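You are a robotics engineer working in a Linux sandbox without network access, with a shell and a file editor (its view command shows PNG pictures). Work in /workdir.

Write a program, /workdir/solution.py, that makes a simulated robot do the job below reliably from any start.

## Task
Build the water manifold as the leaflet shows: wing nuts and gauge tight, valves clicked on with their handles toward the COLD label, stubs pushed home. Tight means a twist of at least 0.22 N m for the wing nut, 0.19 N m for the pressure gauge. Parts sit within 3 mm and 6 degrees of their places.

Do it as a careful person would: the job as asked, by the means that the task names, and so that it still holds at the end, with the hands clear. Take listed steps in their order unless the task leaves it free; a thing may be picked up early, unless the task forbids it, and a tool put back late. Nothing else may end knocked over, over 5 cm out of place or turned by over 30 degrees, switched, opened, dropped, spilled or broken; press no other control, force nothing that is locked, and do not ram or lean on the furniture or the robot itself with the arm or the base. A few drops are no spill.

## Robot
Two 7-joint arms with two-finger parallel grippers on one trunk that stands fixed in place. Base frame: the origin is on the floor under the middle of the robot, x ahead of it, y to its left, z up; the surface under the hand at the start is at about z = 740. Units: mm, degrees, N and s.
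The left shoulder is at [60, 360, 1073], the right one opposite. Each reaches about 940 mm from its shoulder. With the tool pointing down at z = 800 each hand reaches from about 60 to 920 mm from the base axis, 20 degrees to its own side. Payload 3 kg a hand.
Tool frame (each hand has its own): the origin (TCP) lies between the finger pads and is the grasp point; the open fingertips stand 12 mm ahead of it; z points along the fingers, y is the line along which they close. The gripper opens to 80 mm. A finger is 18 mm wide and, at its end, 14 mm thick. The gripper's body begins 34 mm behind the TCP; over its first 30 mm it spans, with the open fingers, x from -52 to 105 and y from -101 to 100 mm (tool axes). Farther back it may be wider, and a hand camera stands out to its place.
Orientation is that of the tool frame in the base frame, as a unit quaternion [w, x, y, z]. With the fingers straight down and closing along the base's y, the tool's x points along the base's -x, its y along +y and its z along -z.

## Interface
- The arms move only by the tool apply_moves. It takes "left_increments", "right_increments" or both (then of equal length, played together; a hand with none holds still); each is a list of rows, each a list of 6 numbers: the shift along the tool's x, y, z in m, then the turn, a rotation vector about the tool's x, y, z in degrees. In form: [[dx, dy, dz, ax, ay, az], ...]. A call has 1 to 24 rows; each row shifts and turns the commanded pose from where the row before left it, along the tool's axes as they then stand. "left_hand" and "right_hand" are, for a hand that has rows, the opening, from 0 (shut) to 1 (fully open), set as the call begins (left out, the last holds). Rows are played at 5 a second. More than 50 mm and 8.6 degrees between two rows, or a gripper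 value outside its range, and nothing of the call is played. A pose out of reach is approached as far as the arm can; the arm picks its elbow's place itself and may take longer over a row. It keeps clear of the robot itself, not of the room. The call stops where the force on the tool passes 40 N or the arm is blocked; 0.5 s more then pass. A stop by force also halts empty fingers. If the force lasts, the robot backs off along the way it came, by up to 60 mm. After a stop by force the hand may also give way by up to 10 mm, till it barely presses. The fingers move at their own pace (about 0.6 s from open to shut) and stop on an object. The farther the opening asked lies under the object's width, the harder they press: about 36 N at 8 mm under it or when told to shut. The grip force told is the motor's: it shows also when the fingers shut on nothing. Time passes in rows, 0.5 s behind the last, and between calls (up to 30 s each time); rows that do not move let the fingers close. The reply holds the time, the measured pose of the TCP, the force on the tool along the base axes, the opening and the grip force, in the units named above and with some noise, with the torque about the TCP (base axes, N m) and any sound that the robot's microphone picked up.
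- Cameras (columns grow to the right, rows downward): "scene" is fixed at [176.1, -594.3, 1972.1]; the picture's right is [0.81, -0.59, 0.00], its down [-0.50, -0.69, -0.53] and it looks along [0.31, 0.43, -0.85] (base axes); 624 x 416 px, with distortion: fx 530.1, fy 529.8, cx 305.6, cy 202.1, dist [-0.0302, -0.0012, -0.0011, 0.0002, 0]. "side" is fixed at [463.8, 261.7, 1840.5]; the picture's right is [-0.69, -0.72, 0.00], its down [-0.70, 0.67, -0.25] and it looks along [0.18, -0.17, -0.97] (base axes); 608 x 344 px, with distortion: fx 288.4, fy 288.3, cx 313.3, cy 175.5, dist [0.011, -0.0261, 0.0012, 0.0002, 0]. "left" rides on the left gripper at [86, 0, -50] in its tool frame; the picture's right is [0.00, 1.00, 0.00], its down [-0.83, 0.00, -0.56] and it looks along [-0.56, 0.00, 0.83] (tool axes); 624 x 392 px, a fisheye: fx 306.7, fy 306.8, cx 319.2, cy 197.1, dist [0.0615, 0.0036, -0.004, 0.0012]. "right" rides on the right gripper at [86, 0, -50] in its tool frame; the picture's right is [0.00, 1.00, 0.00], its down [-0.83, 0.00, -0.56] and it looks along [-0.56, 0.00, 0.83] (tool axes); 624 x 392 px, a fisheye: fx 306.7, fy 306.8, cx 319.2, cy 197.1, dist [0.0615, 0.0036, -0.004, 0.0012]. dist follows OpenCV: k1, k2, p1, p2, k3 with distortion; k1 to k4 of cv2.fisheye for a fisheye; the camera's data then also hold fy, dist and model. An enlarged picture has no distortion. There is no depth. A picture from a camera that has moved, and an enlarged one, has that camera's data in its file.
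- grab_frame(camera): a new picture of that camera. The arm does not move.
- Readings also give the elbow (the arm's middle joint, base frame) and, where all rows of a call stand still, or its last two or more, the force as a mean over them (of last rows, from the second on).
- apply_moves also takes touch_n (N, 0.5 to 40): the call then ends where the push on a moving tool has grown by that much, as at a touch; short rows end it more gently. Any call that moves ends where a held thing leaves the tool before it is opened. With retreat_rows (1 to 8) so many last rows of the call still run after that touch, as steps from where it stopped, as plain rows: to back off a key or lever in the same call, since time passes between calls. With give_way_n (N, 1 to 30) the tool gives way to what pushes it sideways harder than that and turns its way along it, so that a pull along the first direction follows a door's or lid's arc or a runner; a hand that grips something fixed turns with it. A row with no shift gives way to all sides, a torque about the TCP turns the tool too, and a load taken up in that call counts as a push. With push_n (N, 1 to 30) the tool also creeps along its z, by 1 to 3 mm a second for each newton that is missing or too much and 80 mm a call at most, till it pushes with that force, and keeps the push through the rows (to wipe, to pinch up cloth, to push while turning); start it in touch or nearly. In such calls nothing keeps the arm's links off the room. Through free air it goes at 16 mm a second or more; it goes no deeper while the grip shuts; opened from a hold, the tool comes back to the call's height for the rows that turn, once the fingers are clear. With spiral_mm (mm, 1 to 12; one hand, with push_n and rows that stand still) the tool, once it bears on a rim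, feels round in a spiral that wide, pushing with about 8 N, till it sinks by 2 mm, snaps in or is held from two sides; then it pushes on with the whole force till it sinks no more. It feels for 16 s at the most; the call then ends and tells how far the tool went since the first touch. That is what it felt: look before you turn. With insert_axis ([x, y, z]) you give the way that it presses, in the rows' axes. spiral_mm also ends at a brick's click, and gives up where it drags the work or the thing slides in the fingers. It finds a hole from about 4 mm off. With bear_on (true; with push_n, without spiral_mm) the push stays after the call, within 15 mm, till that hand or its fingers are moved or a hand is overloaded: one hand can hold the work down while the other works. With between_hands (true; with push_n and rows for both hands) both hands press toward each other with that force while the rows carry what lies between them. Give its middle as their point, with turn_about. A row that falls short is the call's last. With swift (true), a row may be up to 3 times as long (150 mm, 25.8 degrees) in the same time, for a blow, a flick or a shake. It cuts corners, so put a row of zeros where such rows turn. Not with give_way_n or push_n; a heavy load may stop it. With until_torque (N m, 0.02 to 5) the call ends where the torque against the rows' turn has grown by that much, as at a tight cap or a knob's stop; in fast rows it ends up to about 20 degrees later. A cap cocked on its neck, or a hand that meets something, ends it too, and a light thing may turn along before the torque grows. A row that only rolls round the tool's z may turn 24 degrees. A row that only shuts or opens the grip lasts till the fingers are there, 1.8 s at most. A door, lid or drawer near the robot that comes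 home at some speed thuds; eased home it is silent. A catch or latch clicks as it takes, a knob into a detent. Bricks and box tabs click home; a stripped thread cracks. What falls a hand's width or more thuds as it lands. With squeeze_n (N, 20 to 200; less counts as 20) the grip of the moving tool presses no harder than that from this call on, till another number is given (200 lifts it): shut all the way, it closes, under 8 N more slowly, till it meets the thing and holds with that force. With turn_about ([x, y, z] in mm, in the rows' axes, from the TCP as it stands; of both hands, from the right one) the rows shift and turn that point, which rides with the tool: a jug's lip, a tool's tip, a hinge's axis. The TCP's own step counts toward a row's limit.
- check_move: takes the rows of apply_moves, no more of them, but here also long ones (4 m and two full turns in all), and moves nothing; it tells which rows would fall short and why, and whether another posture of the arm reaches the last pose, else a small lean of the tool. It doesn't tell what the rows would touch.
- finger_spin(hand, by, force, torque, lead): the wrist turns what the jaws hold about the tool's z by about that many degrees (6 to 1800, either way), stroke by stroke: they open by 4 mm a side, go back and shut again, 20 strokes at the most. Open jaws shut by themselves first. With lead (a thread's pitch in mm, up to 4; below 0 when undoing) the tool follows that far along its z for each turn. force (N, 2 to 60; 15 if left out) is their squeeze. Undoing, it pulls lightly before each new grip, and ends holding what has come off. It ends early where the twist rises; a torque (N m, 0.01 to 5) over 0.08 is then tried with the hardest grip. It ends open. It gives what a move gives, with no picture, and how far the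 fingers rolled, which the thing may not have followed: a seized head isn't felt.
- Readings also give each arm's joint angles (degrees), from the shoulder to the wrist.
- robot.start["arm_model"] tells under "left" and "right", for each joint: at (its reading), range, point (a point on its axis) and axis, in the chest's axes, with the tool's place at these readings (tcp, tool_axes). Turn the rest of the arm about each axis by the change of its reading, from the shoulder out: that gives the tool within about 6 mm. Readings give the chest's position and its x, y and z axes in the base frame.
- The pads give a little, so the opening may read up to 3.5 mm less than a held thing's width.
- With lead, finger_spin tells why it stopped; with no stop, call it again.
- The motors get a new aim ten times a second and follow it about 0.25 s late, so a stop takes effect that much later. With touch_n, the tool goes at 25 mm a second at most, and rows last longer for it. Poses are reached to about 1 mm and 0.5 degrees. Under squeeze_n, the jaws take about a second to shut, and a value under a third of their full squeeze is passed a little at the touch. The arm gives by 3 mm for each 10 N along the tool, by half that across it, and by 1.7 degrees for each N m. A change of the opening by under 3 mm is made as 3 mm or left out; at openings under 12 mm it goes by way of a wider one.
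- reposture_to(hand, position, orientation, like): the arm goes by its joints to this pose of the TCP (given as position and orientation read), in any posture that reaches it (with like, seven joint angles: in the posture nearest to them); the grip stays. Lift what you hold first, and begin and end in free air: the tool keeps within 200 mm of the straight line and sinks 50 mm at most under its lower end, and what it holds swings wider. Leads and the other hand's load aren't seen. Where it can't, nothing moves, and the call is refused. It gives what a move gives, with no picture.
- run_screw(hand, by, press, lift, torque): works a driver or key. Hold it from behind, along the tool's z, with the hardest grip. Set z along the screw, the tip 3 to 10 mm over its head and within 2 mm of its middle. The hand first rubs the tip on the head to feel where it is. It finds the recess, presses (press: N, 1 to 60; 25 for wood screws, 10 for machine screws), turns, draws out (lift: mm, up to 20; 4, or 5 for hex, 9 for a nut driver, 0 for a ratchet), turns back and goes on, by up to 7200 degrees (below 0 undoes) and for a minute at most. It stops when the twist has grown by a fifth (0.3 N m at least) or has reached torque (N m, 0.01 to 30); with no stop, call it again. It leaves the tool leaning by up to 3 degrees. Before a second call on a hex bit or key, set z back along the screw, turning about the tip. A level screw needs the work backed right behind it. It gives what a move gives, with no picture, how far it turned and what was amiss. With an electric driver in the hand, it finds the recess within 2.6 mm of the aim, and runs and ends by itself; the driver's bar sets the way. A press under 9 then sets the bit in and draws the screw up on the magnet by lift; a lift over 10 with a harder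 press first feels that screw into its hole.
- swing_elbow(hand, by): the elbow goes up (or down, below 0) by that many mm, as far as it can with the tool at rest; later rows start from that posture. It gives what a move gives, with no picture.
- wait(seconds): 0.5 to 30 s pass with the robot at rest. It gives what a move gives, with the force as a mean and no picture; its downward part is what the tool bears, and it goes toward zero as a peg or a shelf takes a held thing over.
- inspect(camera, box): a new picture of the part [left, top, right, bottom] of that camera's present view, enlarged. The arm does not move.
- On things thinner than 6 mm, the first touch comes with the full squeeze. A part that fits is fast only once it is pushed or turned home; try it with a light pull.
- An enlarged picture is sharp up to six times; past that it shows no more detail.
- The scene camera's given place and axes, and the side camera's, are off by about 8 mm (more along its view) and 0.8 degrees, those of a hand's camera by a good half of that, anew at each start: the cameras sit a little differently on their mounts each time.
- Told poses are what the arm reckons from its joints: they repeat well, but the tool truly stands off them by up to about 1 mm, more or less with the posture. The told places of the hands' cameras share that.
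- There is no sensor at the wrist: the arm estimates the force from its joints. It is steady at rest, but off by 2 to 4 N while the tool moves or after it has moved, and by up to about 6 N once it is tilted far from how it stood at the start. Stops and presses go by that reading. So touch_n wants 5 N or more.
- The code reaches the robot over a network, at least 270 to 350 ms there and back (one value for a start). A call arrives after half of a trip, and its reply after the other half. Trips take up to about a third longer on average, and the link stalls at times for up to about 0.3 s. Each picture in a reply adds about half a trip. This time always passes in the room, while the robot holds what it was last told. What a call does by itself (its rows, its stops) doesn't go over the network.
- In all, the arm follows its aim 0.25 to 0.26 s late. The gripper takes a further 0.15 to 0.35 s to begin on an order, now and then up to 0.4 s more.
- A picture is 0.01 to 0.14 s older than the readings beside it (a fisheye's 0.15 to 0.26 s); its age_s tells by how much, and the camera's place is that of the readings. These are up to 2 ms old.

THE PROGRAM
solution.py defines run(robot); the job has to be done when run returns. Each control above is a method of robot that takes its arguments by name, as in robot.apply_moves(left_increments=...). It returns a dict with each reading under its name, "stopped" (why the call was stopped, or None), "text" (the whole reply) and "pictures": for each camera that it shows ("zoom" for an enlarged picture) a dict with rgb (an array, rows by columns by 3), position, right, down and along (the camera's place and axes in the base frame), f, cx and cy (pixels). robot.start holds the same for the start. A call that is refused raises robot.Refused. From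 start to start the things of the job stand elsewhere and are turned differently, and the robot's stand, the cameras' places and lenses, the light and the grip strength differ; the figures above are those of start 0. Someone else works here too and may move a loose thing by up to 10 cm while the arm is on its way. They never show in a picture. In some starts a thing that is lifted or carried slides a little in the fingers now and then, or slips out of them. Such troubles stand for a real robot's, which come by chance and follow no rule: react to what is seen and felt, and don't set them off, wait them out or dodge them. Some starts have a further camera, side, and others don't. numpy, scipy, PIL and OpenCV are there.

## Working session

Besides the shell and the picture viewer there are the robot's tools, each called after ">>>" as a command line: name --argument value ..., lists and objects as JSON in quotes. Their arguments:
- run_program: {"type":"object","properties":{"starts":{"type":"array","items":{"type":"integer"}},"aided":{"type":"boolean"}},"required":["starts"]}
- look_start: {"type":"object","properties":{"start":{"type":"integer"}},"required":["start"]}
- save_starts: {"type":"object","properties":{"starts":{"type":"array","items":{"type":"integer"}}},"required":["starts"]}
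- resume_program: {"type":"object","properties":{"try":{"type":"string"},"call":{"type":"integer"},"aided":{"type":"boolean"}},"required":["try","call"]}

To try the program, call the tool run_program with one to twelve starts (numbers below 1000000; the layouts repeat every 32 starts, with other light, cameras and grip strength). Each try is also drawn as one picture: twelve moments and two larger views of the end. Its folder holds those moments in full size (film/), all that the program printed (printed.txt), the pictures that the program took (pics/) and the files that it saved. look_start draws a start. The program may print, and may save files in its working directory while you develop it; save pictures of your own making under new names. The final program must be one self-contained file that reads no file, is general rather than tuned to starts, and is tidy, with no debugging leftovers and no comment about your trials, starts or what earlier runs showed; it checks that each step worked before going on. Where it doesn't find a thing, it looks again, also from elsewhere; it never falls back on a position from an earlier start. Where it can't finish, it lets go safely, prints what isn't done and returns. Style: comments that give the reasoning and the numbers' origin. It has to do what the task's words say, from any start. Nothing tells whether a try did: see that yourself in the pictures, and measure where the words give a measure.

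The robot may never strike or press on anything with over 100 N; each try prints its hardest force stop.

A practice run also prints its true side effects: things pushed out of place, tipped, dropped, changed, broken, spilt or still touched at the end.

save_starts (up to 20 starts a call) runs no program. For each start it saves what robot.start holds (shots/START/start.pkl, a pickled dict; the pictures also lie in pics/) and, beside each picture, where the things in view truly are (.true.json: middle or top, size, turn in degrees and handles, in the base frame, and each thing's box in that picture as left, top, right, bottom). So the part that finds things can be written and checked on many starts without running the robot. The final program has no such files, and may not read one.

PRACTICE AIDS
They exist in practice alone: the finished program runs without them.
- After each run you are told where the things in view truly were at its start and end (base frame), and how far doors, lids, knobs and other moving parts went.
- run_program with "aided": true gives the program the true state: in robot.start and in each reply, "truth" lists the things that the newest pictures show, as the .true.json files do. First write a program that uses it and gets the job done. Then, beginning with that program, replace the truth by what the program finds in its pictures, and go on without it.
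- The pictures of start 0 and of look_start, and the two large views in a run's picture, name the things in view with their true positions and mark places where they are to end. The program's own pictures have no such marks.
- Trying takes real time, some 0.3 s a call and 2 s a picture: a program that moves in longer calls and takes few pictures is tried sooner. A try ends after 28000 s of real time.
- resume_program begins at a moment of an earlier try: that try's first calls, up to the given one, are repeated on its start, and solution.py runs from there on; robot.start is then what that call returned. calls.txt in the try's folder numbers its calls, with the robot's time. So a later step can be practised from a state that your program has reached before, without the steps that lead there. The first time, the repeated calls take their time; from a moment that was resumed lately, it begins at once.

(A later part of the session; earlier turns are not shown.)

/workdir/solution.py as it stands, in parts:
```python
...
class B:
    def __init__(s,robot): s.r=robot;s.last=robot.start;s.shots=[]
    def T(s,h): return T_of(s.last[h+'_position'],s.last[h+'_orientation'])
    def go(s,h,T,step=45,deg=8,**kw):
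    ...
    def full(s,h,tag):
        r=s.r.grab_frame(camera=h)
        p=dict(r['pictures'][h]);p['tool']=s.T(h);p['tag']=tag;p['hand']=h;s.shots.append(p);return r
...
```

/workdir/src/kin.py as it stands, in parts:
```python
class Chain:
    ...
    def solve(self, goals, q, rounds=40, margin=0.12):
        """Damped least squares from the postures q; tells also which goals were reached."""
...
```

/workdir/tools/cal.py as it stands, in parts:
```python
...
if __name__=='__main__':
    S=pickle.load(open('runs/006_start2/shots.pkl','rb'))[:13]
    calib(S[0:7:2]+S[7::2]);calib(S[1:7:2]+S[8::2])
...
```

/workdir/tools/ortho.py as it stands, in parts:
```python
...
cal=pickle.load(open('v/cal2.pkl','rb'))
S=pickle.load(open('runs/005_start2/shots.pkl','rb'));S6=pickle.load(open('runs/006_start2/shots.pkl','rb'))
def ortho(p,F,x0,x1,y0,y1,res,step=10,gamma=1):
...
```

View /workdir/v/a.png

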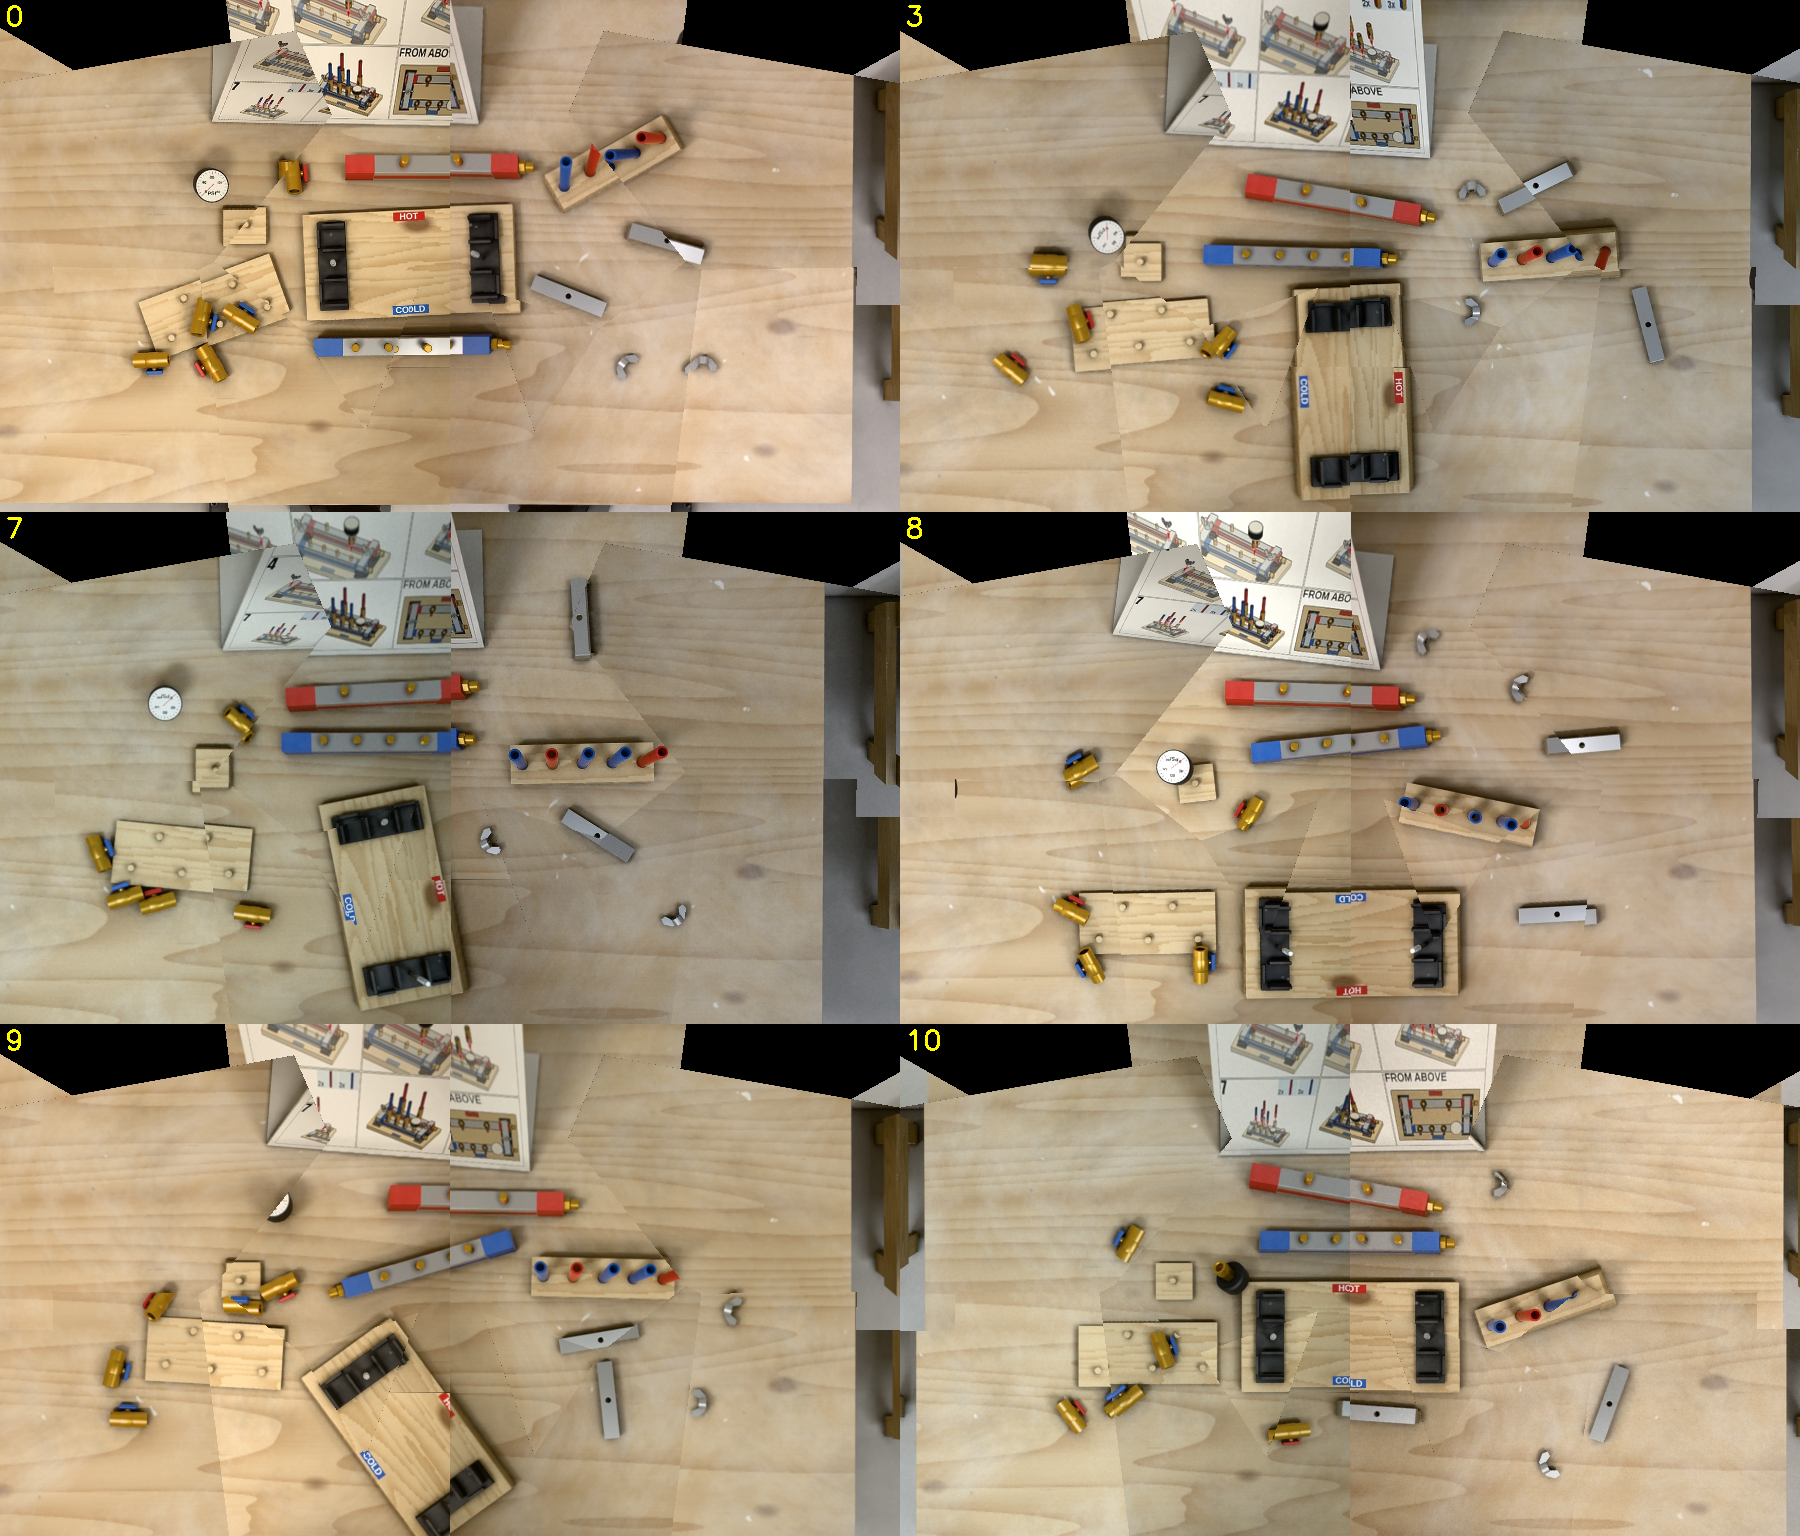

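```bash
cd /workdir
cat > src/a_geo.py <<'E'
import itertools

import cv2
import numpy as np
from scipy.spatial import ConvexHull, cKDTree
from scipy.spatial.transform import Rotation as Rot


# ---------------------------------------------------------------------------------------------
# Poses: 4 x 4 matrices in mm, singly or in stacks
# ---------------------------------------------------------------------------------------------

def pose(R=np.eye(3), p=(0, 0, 0)):
    R, p = np.asarray(R, float), np.asarray(p, float)
    T = np.zeros(np.broadcast_shapes(R.shape[:-2], p.shape[:-1]) + (4, 4))
    T[..., :3, :3], T[..., :3, 3], T[..., 3, 3] = R, p, 1
    return T


def shift(x=0, y=0, z=0):
    return pose(p=np.stack(np.broadcast_arrays(x, y, z), -1))


def turn(axis, degrees):
    vector = np.multiply.outer(np.radians(degrees), np.eye(3)['xyz'.index(axis)])
    return pose(Rot.from_rotvec(vector).as_matrix())


def inv(T):
    R = np.swapaxes(T[..., :3, :3], -1, -2)
    return pose(R, -(R @ T[..., :3, 3:])[..., 0])


def apply(T, points):
    points = np.asarray(points, float)
    if points.ndim == 1:
        return T[..., :3, :3] @ points + T[..., :3, 3]
    return points @ np.swapaxes(T[..., :3, :3], -1, -2) + T[..., None, :3, 3]


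def nudge(T, step):
    """T shifted by step[:3] and turned about its own origin by the rotation vector step[3:]."""
    step = np.asarray(step, float)
    return pose(Rot.from_rotvec(step[..., 3:]).as_matrix() @ T[..., :3, :3],
                T[..., :3, 3] + step[..., :3])


def offset(A, B):
    """The step with which nudge takes A to B."""
    R = B[..., :3, :3] @ np.swapaxes(A[..., :3, :3], -1, -2)
    return np.concatenate([B[..., :3, 3] - A[..., :3, 3], Rot.from_matrix(R).as_rotvec()], -1)


def norm(v):
    return np.linalg.norm(v, axis=-1)


def unit(v):
    return v / np.maximum(norm(v), 1e-12)[..., None]


def angle(a, b):
    return np.degrees(np.arccos(np.clip((unit(a) * unit(b)).sum(-1), -1, 1)))


def heading(v):
    return np.degrees(np.arctan2(v[..., 1], v[..., 0]))


def ramp(value, low, high):
    return np.clip((value - low) / (high - low), 0, 1)


UP = np.array([0., 0, 1])
DOWN = turn('y', 180)       # the tool pointing down, its camera toward the robot


E
cat > src/b_shape.py <<'E'
# ---------------------------------------------------------------------------------------------
# Shapes: every thing is a set of convex pieces, each in one colour
# ---------------------------------------------------------------------------------------------

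COLOURS = WOOD, BRASS, RED, BLUE, BLACK, GREY, WHITE, UNSURE = range(8)


def box(x, y, z):
    """Corners of a box; a single number stands for a half width."""
    return np.array(list(itertools.product(*[(-s, s) if np.isscalar(s) else s for s in (x, y, z)])),
                    float)


def lathe(*profile, sides=32):
    """Corners of a round or many-sided piece about z, from (radius, height) pairs."""
    a = np.arange(sides) * 2 * np.pi / sides
    return np.vstack([np.c_[r * np.cos(a), r * np.sin(a), np.full(sides, z)] for r, z in profile])


def prism(axis, span, *outline):
    """Corners of an outline drawn out along one axis."""
    return np.vstack([np.insert(np.array(outline, float), 'xyz'.index(axis), s, 1) for s in span])


class Shape:
    """Points along the edges and on the skin of a set of (corners, colour) pieces."""

    def __init__(self, pieces, spacing):
        self.hulls = [ConvexHull(corners) for corners, _ in pieces]
        planes = [np.unique(hull.equations.round(6), axis=0) for hull in self.hulls]
        self.first = np.cumsum([0] + [len(p) for p in planes[:-1]])
        self.planes = np.vstack(planes)
        self.corners = np.vstack([corners for corners, _ in pieces])
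        self.middle = (self.corners.min(0) + self.corners.max(0)) / 2
        self.radius = norm(self.corners - self.middle).max()
        self.spacing = spacing
        edges, skin = [], []
        for hull, (_, colour) in zip(self.hulls, pieces):
            edges += self._edges(hull, colour)
            skin += self._skin(hull, colour)
        edges, skin = np.vstack(edges), np.vstack(skin)
        edges = edges[self.distance(edges[:, :3]) > -0.15]
        skin = skin[self.distance(skin[:, :3] + 0.05 * skin[:, 3:6]) > 0]
        self.edge, self.tangent, self.side_a, self.side_b, rest = np.split(edges, [3, 6, 9, 12], 1)
        self.length, self.edge_colour = rest[:, 0], rest[:, 1].astype(int)
        self.sharp = angle(self.side_a, self.side_b) > 25
        skin = skin[np.random.default_rng(0).permutation(len(skin))]
        self.skin, self.normal, self.colour = skin[:, :3], skin[:, 3:6], skin[:, 6].astype(int)

    def _edges(self, hull, colour):
        rows, normals = [], hull.equations[:, :3]
        for i, neighbours in enumerate(hull.neighbors):
            for k, j in enumerate(neighbours):
                if j > i and normals[i] @ normals[j] < 0.9999:
                    a, b = hull.points[np.delete(hull.simplices[i], k)]
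                    n = int(np.ceil(norm(b - a) / self.spacing))
                    rest = np.r_[unit(b - a), normals[i], normals[j], norm(b - a) / n, colour]
                    along = (np.arange(n)[:, None] + 0.5) / n
                    rows.append(np.c_[a + along * (b - a), np.tile(rest, (n, 1))])
        return rows

    def _skin(self, hull, colour):
        rng = np.random.default_rng(0)
        a, b, c = hull.points[hull.simplices].transpose(1, 0, 2)
        area = np.cumsum(norm(np.cross(b - a, c - a))) / 2
        marks = np.arange(0.5, max(1, area[-1] / self.spacing ** 2)) * self.spacing ** 2
        face = np.minimum(np.searchsorted(area, marks), len(area) - 1)
        w = rng.dirichlet([1, 1, 1], len(face))
        points = w[:, :1] * a[face] + w[:, 1:2] * b[face] + w[:, 2:] * c[face]
        return [np.c_[points, hull.equations[face, :3], np.full(len(face), colour)]]

    def distance(self, points):
        """Roughly how far points lie outside the shape; below 0 inside."""
        heights = points @ self.planes[:, :3].T + self.planes[:, 3]
        return np.maximum.reduceat(heights, self.first, 1).min(1)

    def hides(self, points, eye, swell=-0.2):
        """Which lines from the points to the eye pass through a piece."""
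        heights = points @ self.planes[:, :3].T + self.planes[:, 3] - swell
        rates = (eye - points) @ self.planes[:, :3].T
        crossing = -heights / np.where(np.abs(rates) < 1e-9, 1e-9, rates)
        enter = np.maximum.reduceat(np.where(rates < 0, crossing, 0), self.first, 1)
        leave = np.minimum.reduceat(np.where(rates >= 0, crossing, 1), self.first, 1)
        return (np.maximum(enter, 0) < np.minimum(leave, 1)).any(1)

    def outline(self, eye):
        """The edge points that an eye sees, and which of them lie on a piece's rim."""
        a = ((eye - self.edge) * self.side_a).sum(1) > 0
        b = ((eye - self.edge) * self.side_b).sum(1) > 0
        seen = np.flatnonzero((a != b) | (a & b & self.sharp))
        seen = seen[~self.hides(self.edge[seen], eye)]
        return seen, (a != b)[seen]


E
cat > src/c_parts.py <<'E'
def board_pieces(T=18,F=22,px0=102,px1=148,py=71.5,wx0=104,wx1=140,gap=14.7,wo=21,wt=17,wh=34,wc=29,sx0=140.7,sxt=143,sx1=147,sh=30,sc=27,sy=14,sr=4.8,stud=122,lane=42,top=71,lx=25,ly0=70,ly1=84):
    pieces=[(box(170,85,(0,T)),WOOD),(box(lx,(-ly1,-ly0),(T,T+.3)),BLUE),(box(lx,(ly0,ly1),(T,T+.3)),RED)]
    for end in(1,-1):
        flip=np.array([end,1,1])
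        pieces.append((box((px0,px1),py,(T,F))*flip,BLACK))
        pieces.append((lathe((sr,F),(sr,top-1),(sr-1,top))+[end*stud,0,0],UNSURE))
        for y in(lane,-lane):
            pieces.append(((prism('y',(-sy,sy),(sx0,F),(sx0,sc),(sxt,sh),(sx1,sh),(sx1,F))+[0,y,0])*flip,BLACK))
            for side in(1,-1):
                wall=prism('x',(wx0,wx1),(gap,F),(gap,wc),(wt,wh),(wo,wh),(wo,F))
                pieces.append(((wall*[1,side,1]+[0,y,0])*flip,BLACK))
    return pieces
def manifold_pieces(colour,ports,e=140,b=104,w=14,bw=13.5,ch=1.5,pr=6,pt=42,pc=1,hx=148,hr=11,ir=8,it=164,sw=4.5):
    along=turn('y',90)
    pieces=[(box((b,e),w,(0,28)),colour),(box((-e,-b),w,(0,28)),colour),
        (prism('x',(-b,b),(bw,14-bw+ch),(bw,14+bw-ch),(bw-ch,14+bw),(-bw+ch,14+bw),(-bw,14+bw-ch),(-bw,14-bw+ch),(-bw+ch,14-bw),(bw-ch,14-bw)),GREY),
        (box(b,bw+.3,(14-sw,14+sw)),colour),
        (apply(along,lathe((hr,e),(hr,hx),sides=6))+[0,0,14],BRASS),(apply(along,lathe((ir,hx),(ir,it-1),(ir-1,it)))+[0,0,14],BRASS)]
    return pieces+[(lathe((pr,27),(pr,pt-pc),(pr-pc,pt))+[x,0,0],BRASS) for x in ports]
def valve_pieces(colour,r0=11,r1=12,rb=12.5,z0=14,zb=24,z1=35,L=56,hz0=11,hz1=37,hy0=17.5,hy1=23,hx=4,sr=3,sz=24,b0=6.3,b1=8.3):
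    stem=apply(turn('x',90),lathe((sr,10),(sr,hy0),sides=16))+[0,0,sz]
    return [(lathe((r0,0),(r0,zb)),BRASS),(lathe((r0,z0),(rb-.4,(z0+zb)/2),(rb,zb),(rb-.4,(zb+z1)/2),(r0,z1)),BRASS),(lathe((r1,z1),(r1,L)),BRASS),(stem,BRASS),
        (box(hx,(-hy1,-hy0),(hz0,hz1)),colour),(lathe((b0,-.25),(b0,0)),UNSURE),(lathe((b1,L),(b1,L+.25)),UNSURE)]
def nut_pieces(r=8.5,h=10,t=2,x0=8,z0=2,xa=11,za=2,x1=22,z1=14,top=22,x2=14,z2=10,b=4.2):
    wing=prism('y',(-t,t),(x0,z0),(xa,za),(x1,z1),(x1,top),(x2,top),(x0,z2))
    return [(lathe((r,0),(r,h)),GREY),(wing,GREY),(wing*[-1,1,1],GREY),(lathe((b,-.25),(b,0)),UNSURE),(lathe((b,h),(b,h+.25)),UNSURE)]
def strap_pieces(w=12,l=61,top=16,u=10,leg=57,b=5.5):
    return [(box(l,w,(u,top)),GREY),(box((leg,l),w,(0,u)),GREY),(box((-l,-leg),w,(0,u)),GREY),(lathe((b,top),(b,top+.25)),UNSURE)]
def gauge_pieces(r=10,z0=18,hr=11.5,z1=32,R=25,c=3,H=54,D=23,b=6.3):
    return [(lathe((r,0),(r,z0)),BRASS),(lathe((r,z0),(r,z1)),BRASS),(lathe((R-c,z1),(R,z1+c),(R,H)),BLACK),(lathe((D,H),(D,H+.3)),WHITE),(lathe((b,-.25),(b,0)),UNSURE)]
def stub_pieces(colour,r=8,c=1,b=5.5):
    return [(lathe((r-c,0),(r,c),(r,90-c),(r-c,90)),colour),(lathe((b,90),(b,90.25)),UNSURE),(lathe((b,-.25),(b,0)),UNSURE)]
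E
cat > /tmp/c.py <<'E'
import pickle,json,glob
for f in('a_geo','b_shape','c_parts'): exec(open(f'src/{f}.py').read())
# chroma statistics in the survey pictures
import sys
def camT(p): return pose(np.array([p['right'],p['down'],p['along']]).T,p['position'])
W=900;img=np.full((2,W,W,3),255,np.uint8)
for s in range(12):
    S=pickle.load(open(f'runs/007_start{s}/shots.pkl','rb'));o=[]
    for p in S:
        L=np.log(cv2.GaussianBlur(p['rgb'].astype(np.float32),(0,0),.8)+8)
        f=np.dstack([L[...,0]-L[...,1],L[...,1]-L[...,2],L.mean(2)])[:420]
        med=np.median(f.reshape(-1,3),0);o.append(med.round(2))
        g=(f-med)[::2,::2].reshape(-1,3);c=p['rgb'][:420:2,::2].reshape(-1,3)
        u=((g[:,0]+.9)*350).astype(int).clip(0,W-1);v=((1.4-g[:,1])*350).astype(int).clip(0,W-1);w=((.6-g[:,2])*330).astype(int).clip(0,W-1)
        img[0][v,u]=c;img[1][w,W-1-v]=c
    print(s,*[np.array(o)[i] for i in(0,1,2,4,5,7,8)])
for k in np.arange(-.8,1.5,.2):
    u=int((k+.9)*350);v=int((1.4-k)*350)
    cv2.putText(img[0],'%.1f'%k,(u,12),0,.4,(0,0,0));cv2.putText(img[0],'%.1f'%k,(0,v),0,.4,(0,0,0));cv2.putText(img[1],'%.1f'%k,(W-1-v,12),0,.4,(0,0,0))
for k in np.arange(-2,.6,.2): cv2.putText(img[1],'%.1f'%k,(0,int((.6-k)*330)),0,.4,(0,0,0))
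cv2.imwrite('v/a.png',np.hstack(img)[...,::-1])
E
python3 /tmp/c.py
```

```text
0 [0.15 0.25 5.25] [0.16 0.28 5.17] [0.16 0.29 5.08] [0.15 0.24 5.16] [0.12 0.15 5.27] [0.15 0.19 5.1 ] [0.14 0.18 5.17]
1 [0.16 0.21 5.1 ] [0.17 0.24 5.05] [0.18 0.26 4.91] [0.16 0.2  5.05] [0.12 0.19 5.06] [0.14 0.22 4.9 ] [0.14 0.22 4.96]
2 [0.17 0.3  5.11] [0.17 0.32 5.07] [0.17 0.33 5.02] [0.16 0.27 5.04] [0.12 0.26 5.02] [0.15 0.32 4.98] [0.15 0.31 5.05]
3 [0.11 0.19 5.19] [0.12 0.2  5.15] [0.12 0.21 5.04] [0.11 0.18 5.07] [0.05 0.1  5.06] [0.07 0.14 5.05] [0.07 0.14 5.06]
4 [0.07 0.18 5.16] [0.07 0.19 5.12] [0.07 0.2  4.99] [0.06 0.16 5.08] [-0.01  0.1   4.92] [0.03 0.15 4.86] [0.02 0.14 4.86]
5 [0.08 0.18 5.22] [0.09 0.21 5.09] [0.09 0.23 5.11] [0.07 0.18 5.08] [0.11 0.2  5.21] [0.13 0.24 4.99] [0.13 0.24 5.05]
6 [0.1  0.22 5.2 ] [0.11 0.26 5.09] [0.12 0.28 5.  ] [0.1  0.22 5.15] [0.11 0.22 5.05] [0.14 0.27 5.11] [0.13 0.25 5.21]
7 [0.05 0.18 5.17] [0.05 0.19 5.03] [0.05 0.19 4.89] [0.04 0.15 5.1 ] [0.06 0.11 4.97] [0.09 0.16 4.96] [0.09 0.16 4.89]
8 [0.1  0.18 5.24] [0.1  0.2  5.09] [0.1  0.19 5.16] [0.09 0.17 5.16] [0.11 0.14 5.12] [0.13 0.18 5.  ] [0.13 0.17 5.07]
9 [0.14 0.24 5.22] [0.15 0.26 5.19] [0.15 0.27 5.02] [0.14 0.23 5.19] [0.09 0.18 5.14] [0.12 0.23 5.03] [0.12 0.22 5.  ]
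10 [0.07 0.18 5.25] [0.08 0.19 5.14] [0.08 0.21 5.  ] [0.07 0.17 5.16] [0.11 0.17 5.22] [0.13 0.21 5.13] [0.13 0.2  5.12]
11 [0.16 0.22 5.14] [0.17 0.26 5.08] [0.17 0.26 5.03] [0.16 0.23 5.04] [0.17 0.21 5.13] [0.19 0.25 4.93] [0.18 0.25 5.07]
```

View /workdir/v/a.png

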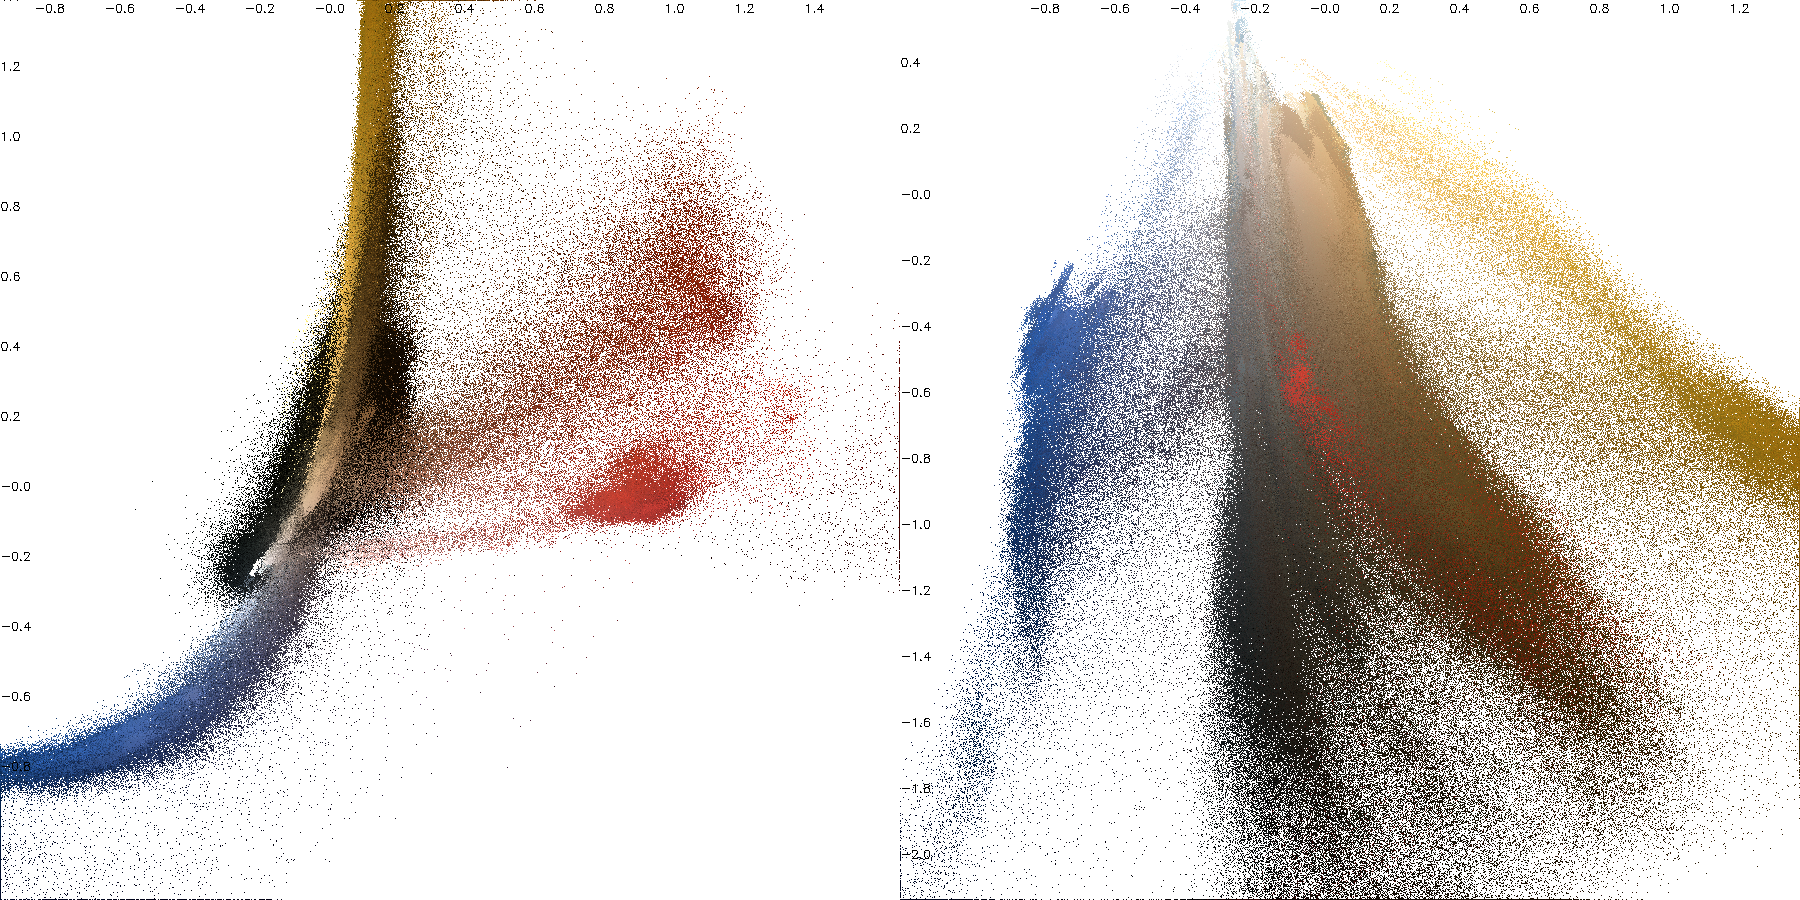

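```bash
cd /workdir; sed -i 's/^COLOURS = WOOD, BRASS, RED, BLUE, BLACK, GREY, WHITE, UNSURE = range(8)/WOOD, BRASS, RED, BLUE, BLACK, GREY, SEAM, UNSURE = range(8)/' src/b_shape.py; sed -i 's/,WHITE)/,GREY)/' src/c_parts.py
cat > src/d_vision.py <<'E'
# ---------------------------------------------------------------------------------------------
# Seeing: a coarse search by colour, then a fit of the shape's edges to the pictures
# ---------------------------------------------------------------------------------------------

# The hand camera's nominal place in the tool frame.
CAMERA = pose(np.transpose([[0, 1, 0], [-0.827, 0, -0.5622], [-0.5622, 0, 0.827]]), [86.3, 0, -51])


def tints(rgb):
    """Red over green, green over blue and brightness, as logarithms: light only adds to them."""
    logs = np.log(cv2.GaussianBlur(rgb.astype(np.float32), (0, 0), 0.8) + 8)
    return logs[..., 0] - logs[..., 1], logs[..., 1] - logs[..., 2], logs.mean(2)


def sample(image, uv):
    uv = uv.astype(np.float32)
    return cv2.remap(image, uv[..., 0], uv[..., 1], cv2.INTER_LINEAR)


class View:
    """One enlarged picture of a hand camera; these have no distortion."""

    def __init__(self, picture, arm):
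        self.arm = arm
        self.told = pose(np.transpose([picture['right'], picture['down'], picture['along']]),
                         picture['position'])
        self.f, self.centre = picture['f'], np.array([picture['cx'], picture['cy']])
        self.slack = np.zeros(3)        # how far the arm truly stood off its told pose
        self.rgb = picture['rgb']
        smooth = cv2.GaussianBlur(self.rgb.astype(np.float32), (0, 0), 0.9)
        self.slopes = [cv2.Sobel(smooth, -1, *d) / 8 for d in ((1, 0), (0, 1))]
        self.free = np.zeros(self.rgb.shape[:2], np.float32)
        self.free[3:-3, 3:-3] = 1
        for corners in finger_corners(arm.opening):
            self.paint(self.free, apply(self.camera @ inv(arm.mount) @ inv(CAMERA), corners), 0)
        self.maps = self._classify()

    @property
    def camera(self):
        return shift(*self.slack) @ self.told @ self.arm.mount

    def _classify(self):
        """How much each pixel looks like each colour. The bench's wood is the reference, which
        takes out the camera's cast and exposure; the ramps lie midway between the colours."""
        red, yellow, light = tints(self.rgb)
        if self.arm.wood is None:
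            self.arm.wood = np.median(red[self.free > 0]), np.median(yellow[self.free > 0])
        red, yellow = red - self.arm.wood[0], yellow - self.arm.wood[1]
        woody = (np.abs(red) < 0.07) & (np.abs(yellow) < 0.12) & (light > 4.2)
        light = light - (np.median(light[woody]) if woody.sum() > 2000 else 5.05)
        maps = np.zeros((8,) + light.shape, np.float32)
        maps[RED] = ramp(red, 0.3, 0.55)
        maps[BLUE] = ramp(-yellow, 0.33, 0.5) * ramp(-red, 0.1, 0.25)
        maps[BRASS] = ramp(yellow + 0.55 * np.maximum(light, -1.1), 0.15, 0.4) * (1 - maps[RED])
        plain = 1 - maps[[RED, BLUE, BRASS]].max(0)
        maps[BLACK] = ramp(-light - 0.7 * np.maximum(yellow, -0.2), 0.55, 0.85) * plain
        maps[BLACK] *= 1 - ramp(yellow + 0.5 * light, -0.35, -0.15)
        maps[GREY] = ramp(-red - yellow, 0.13, 0.28) * plain * (1 - maps[BLACK])
        maps[WOOD] = plain * (1 - maps[BLACK]) * (1 - maps[GREY])
        # Wood on wood shows only by a seam of shadow.
        steep = np.hypot(*[np.abs(s).mean(2) for s in self.slopes])
        pure = cv2.erode(plain * (1 - maps[GREY]), np.ones((5, 5)))
        maps[SEAM] = cv2.GaussianBlur(cv2.dilate(ramp(steep, 3, 10) * pure, np.ones((3, 3))), (0, 0), 1)
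        return maps

    def project(self, points):
        local = apply(inv(self.camera), points)
        depth = np.maximum(local[..., 2], 1)
        return self.f * local[..., :2] / depth[..., None] + self.centre, depth

    def paint(self, image, corners, value, grow=0):
        uv = np.clip(self.project(corners)[0], -9000, 9000).round().astype(np.int32)
        rim = cv2.convexHull(uv)
        cv2.fillConvexPoly(image, rim, value)
        if grow:
            cv2.polylines(image, [rim], True, value, 2 * grow + 1)

    def shows(self, point, radius=0):
        uv, depth = self.project(point)
        margin = radius * self.f / depth
        return depth > 30 and (uv > -margin).all() and (uv < self.rgb.shape[1::-1] + margin).all()


def in_the_way(thing, others, eye):
    """The other things whose outline may overlap this one's."""
    line = thing.middle - eye
    spread = lambda t: np.degrees(np.arcsin(min(1, t.shape.radius / norm(t.middle - eye))))
    return [o for o in others if o is not thing
            and angle(o.middle - eye, line) < spread(o) + spread(thing)]


class EdgeSearch:
    """The edges of the picture that lie across a thing's outline, within reach mm of it."""

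    def __init__(self, thing, view, others, reach):
        shape, camera = thing.shape, view.camera
        eye = camera[:3, 3]
        seen, rim = shape.outline(apply(inv(thing.T), eye))
        points = apply(thing.T, shape.edge[seen])
        uv, depth = view.project(points)
        keep = sample(view.free, uv[None])[0] > 0.99 if len(seen) else np.zeros(0, bool)
        for other in in_the_way(thing, others, eye):
            into = inv(other.T)
            keep[keep] = ~other.shape.hides(apply(into, points[keep]), apply(into, eye), 0.3)
        self.count = keep.sum()
        if not self.count:
            return
        seen, rim, points, uv, depth = seen[keep], rim[keep], points[keep], uv[keep], depth[keep]
        R = thing.T[:3, :3]
        along = view.project(points + shape.tangent[seen] @ R.T)[0] - uv
        across = unit(along)[:, ::-1] * [1, -1]
        outward = view.project(points + (shape.side_a + shape.side_b)[seen] @ R.T)[0] - uv
        across *= np.where((outward * across).sum(1) < 0, -1, 1)[:, None]
        self.scale = view.f / np.median(depth)
        # Each sample counts by the length of edge that it stands for.
        self.weight = np.minimum(norm(along) * shape.length[seen] / 4, 1.5)
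        self.points = points
        # The shift of an edge in the picture for a shift of its point in the room.
        self.rate = np.c_[across * view.f, -((uv - view.centre) * across).sum(1)] / depth[:, None]
        self.rate = self.rate @ camera[:3, :3].T

        self.span = int(max(reach * self.scale, 3)) + 2
        steps = np.arange(-self.span, self.span + 1)
        line = uv[:, None] + steps[:, None] * across[:, None]
        gx, gy = (sample(s, line) for s in view.slopes)
        nx, ny = across.T[:, :, None, None]
        steep = norm(gx * nx + gy * ny)
        left, mid, right = steep[:, :-2], steep[:, 1:-1], steep[:, 2:]
        strength = np.maximum(mid - norm(gx * ny - gy * nx)[:, 1:-1] - 1, 0)
        strength *= (mid >= left) & (mid > right) & (sample(view.free, line)[:, 1:-1] > 0.99)
        self.where = steps[1:-1] + 0.5 * (left - right) / np.minimum(left - 2 * mid + right, -1e-6)
        self.merit = strength / (strength + 5)
        self.strong = strength / (strength + 1.5)
        # On a rim the true edge has the piece's own colour inside and another outside.
        colours = shape.edge_colour[seen]
        for colour in set(colours[rim]) - {WOOD, UNSURE}:
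            rows = rim & (colours == colour)
            out = 2 * across[rows, None]
            inner, outer = (sample(view.maps[colour], line[rows, 1:-1] + s) for s in (-out, out))
            self.merit[rows] *= 0.35 + 0.65 * ramp(inner - outer, 0, 0.5)

    def match(self, moved, width):
        """For each sample, once moved by so many pixels: its edge, and how much to trust it."""
        trust = self.merit / (1 + ((self.where - moved[:, None]) / width) ** 2) ** 2
        best = trust.argmax(1)
        rows = np.arange(len(best))
        return self.where[rows, best], trust[rows, best] * self.weight

    def support(self):
        """How much of the outline lies on an edge, and how much outline there is."""
        near = np.exp(-(self.where / (0.9 + 0.25 * self.scale)) ** 2)
        return ((self.strong * near).max(1) * self.weight).sum(), self.weight.sum()


def fit(things, views, others=(), reaches=(5, 2.5, 1.2), slack=0.5, calibrate=False):
    """Moves the things till their outlines lie on the edges in all views (Gauss-Newton).

    A thing's give says how far it may leave its pose. Each view may be off by slack mm, the arm's
    own error; with calibrate, the cameras' mounts are found as well."""
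    arms = list(dict.fromkeys(view.arm for view in views)) if calibrate else []
    first = [thing.T for thing in things]
    slacks, mounts = 6 * len(things), 6 * len(things) + 3 * len(views)
    prior = np.concatenate([thing.give for thing in things] + [np.full(3 * len(views), slack)]
                           + [[5, 5, 5, 0.01, 0.01, 0.01]] * len(arms)) ** -2.0
    for reach in reaches:
        searches = []
        for (i, thing), (j, view) in itertools.product(enumerate(things), enumerate(views)):
            if not view.shows(thing.middle, thing.shape.radius):
                continue
            s = EdgeSearch(thing, view, [*things, *others], reach)
            if s.count:
                index = [6 * i + np.arange(6), slacks + 3 * j + np.arange(3)]
                J = [s.rate, np.cross(s.points - thing.T[:3, 3], s.rate), -s.rate]
                if calibrate:
                    index.append(mounts + 6 * arms.index(view.arm) + np.arange(6))
                    lever = np.cross(s.points - view.camera[:3, 3], s.rate)
                    J += [-s.rate @ view.told[:3, :3], -lever @ view.told[:3, :3]]
                searches.append((s, np.concatenate(index), np.hstack(J)))
        drift = np.concatenate([offset(T, thing.T) for T, thing in zip(first, things)]
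                               + [view.slack for view in views]
                               + [offset(np.eye(4), arm.mount) for arm in arms])
        step = np.zeros(len(prior))
        for narrowing in (0.8, 0.8, 0.55, 0.55, 0.35, 0.35):
            H, g = np.diag(prior), -prior * drift
            for s, index, J in searches:
                width = max(narrowing * reach * s.scale, 1.3)
                target, trust = s.match(J @ step[index], width)
                # Neighbouring samples share their errors, so each counts as 1.5 px uncertain.
                weighted = J.T * trust / max(1.5, width / 2) ** 2
                H[np.ix_(index, index)] += weighted @ J
                g[index] += weighted @ target
            step = np.linalg.solve(H, g)
        for i, thing in enumerate(things):
            thing.T = nudge(thing.T, step[6 * i:6 * i + 6])
        for j, view in enumerate(views):
            view.slack = view.slack + step[slacks + 3 * j:slacks + 3 * j + 3]
        for k, arm in enumerate(arms):
            arm.mount = nudge(arm.mount, step[mounts + 6 * k:mounts + 6 * k + 6])


def edge_score(thing, views, others=()):
    """The share of the thing's visible outline that lies on edges in the pictures."""
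    total = np.array([0, 10.0])
    for view in views:
        if view.shows(thing.middle, thing.shape.radius):
            s = EdgeSearch(thing, view, others, 0.5)
            total += s.support() if s.count else 0
    return total[0] / total[1]


E
cat > tools/base.py <<'E'
import pickle,json,glob,time,sys
for f in('a_geo','b_shape','c_parts','d_vision'): exec(open(f'/workdir/src/{f}.py').read())
np.set_printoptions(precision=2,suppress=True,linewidth=170)
def finger_corners(opening):
    h=opening/2
    return [c*[1,s,1] for s in(1,-1) for c in(box(10,(h-1.5,h+15),(-6,13)),box(11.5,(h+2,h+28),(-36,-6)))]
class A:
    def __init__(s,n): s.name=n;s.mount=np.eye(4);s.wood=None;s.opening=80
class Th:
    def __init__(s,shape,T,give=(10,10,10,.3,.3,.3)): s.shape=shape;s.T=T;s.give=np.array(give,float)
    @property
    def middle(s): return apply(s.T,s.shape.middle)
def draw(view,things,scale=1,others=(),crop=None):
    im=cv2.resize(view.rgb,None,fx=scale,fy=scale,interpolation=cv2.INTER_CUBIC);eye=view.camera[:3,3]
    for t in things:
        if not view.shows(t.middle,t.shape.radius): continue
        s=EdgeSearch(t,view,list(things)+list(others),1)
        if not s.count: continue
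        for u in (view.project(s.points)[0]+.5)*scale-.5: cv2.circle(im,tuple((u*16).round().astype(int)),int(10),(0,255,0),-1,cv2.LINE_AA,4)
    return im
def hs(ims):
    h=max(i.shape[0] for i in ims);return np.hstack([np.pad(i,((0,h-i.shape[0]),(0,3),(0,0))) for i in ims])
def vs(ims):
    w=max(i.shape[1] for i in ims);return np.vstack([np.pad(i,((0,3),(0,w-i.shape[1]),(0,0))) for i in ims])
def tile(ims,n,f='/workdir/v/a.png'): cv2.imwrite(f,vs([hs(ims[i:i+n]) for i in range(0,len(ims),n)])[...,::-1])
E
cat > /tmp/t.py <<'E'
exec(open('tools/base.py').read())
S=pickle.load(open('runs/005_start2/shots.pkl','rb'));S6=pickle.load(open('runs/006_start2/shots.pkl','rb'));S7=pickle.load(open('runs/007_start2/shots.pkl','rb'))
arms={h:A(h) for h in('left','right')}
V7=[View(p,arms[p['hand']]) for p in S7];V6=[View(p,arms[p['hand']]) for p in S6[:13]];V5=[View(p,arms[p['hand']]) for p in S if 'dist' not in p]
flat=(10,10,1,.003,.003,.1)
t=time.time()
B=Th(Shape(board_pieces(),4),shift(593,153,740)@turn('z',-93),flat)
C=Th(Shape(manifold_pieces(BLUE,(-84,-30,24,80)),3),shift(725,222,740)@turn('z',-91),flat)
H=Th(Shape(manifold_pieces(RED,(-57,52)),3),shift(841,179,740)@turn('z',-86),flat)
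print(time.time()-t);t=time.time()
fit([B,C,H],V6+V7,reaches=(9,5,2.5,1.2,1),calibrate=True);print(time.time()-t)
for a in arms.values(): print(offset(np.eye(4),a.mount)*[1,1,1,57,57,57])
print(np.array([v.slack for v in V6]).T)
fit([B,C,H],V5[5:10]+V6,reaches=(2.5,1.2,1))
for x in(B,C,H): print(x.T[:3,3],heading(x.T[:3,0]),edge_score(x,V6,[B,C,H]))
g=lambda im:(255*(im/255.)**.6).astype(np.uint8)
tile([g(draw(v,[B,C,H],1.45)) for v in (V5[6],V5[7],V5[8],V5[9])],2)
E
python3 /tmp/t.py
```

```text
0.14181208610534668
2.7906768321990967
[ 4.45  4.05  3.13 -0.27  0.02 -0.25]
[-0.96  4.37  6.73  0.13  0.05 -0.08]
[[-0.3  -0.05 -0.33 -0.03  0.03 -0.32  0.13  0.    0.38  0.79  0.25  0.35 -0.11]
 [-0.25  0.41  0.28  0.06  0.01  0.56  0.11  0.   -0.28 -0.23 -0.49 -0.48 -0.43]
 [ 0.13  0.01  0.04 -0.09 -0.07 -0.05  0.48  0.   -0.35  0.43  0.11 -0.16 -0.13]]
[592.03 152.7  739.32] -93.21292792714443 0.5060256336993948
[725.08 221.73 740.3 ] -90.81054538509558 0.4419663033082721
[839.25 178.94 740.32] -85.98921359183146 0.5562525562823296
```

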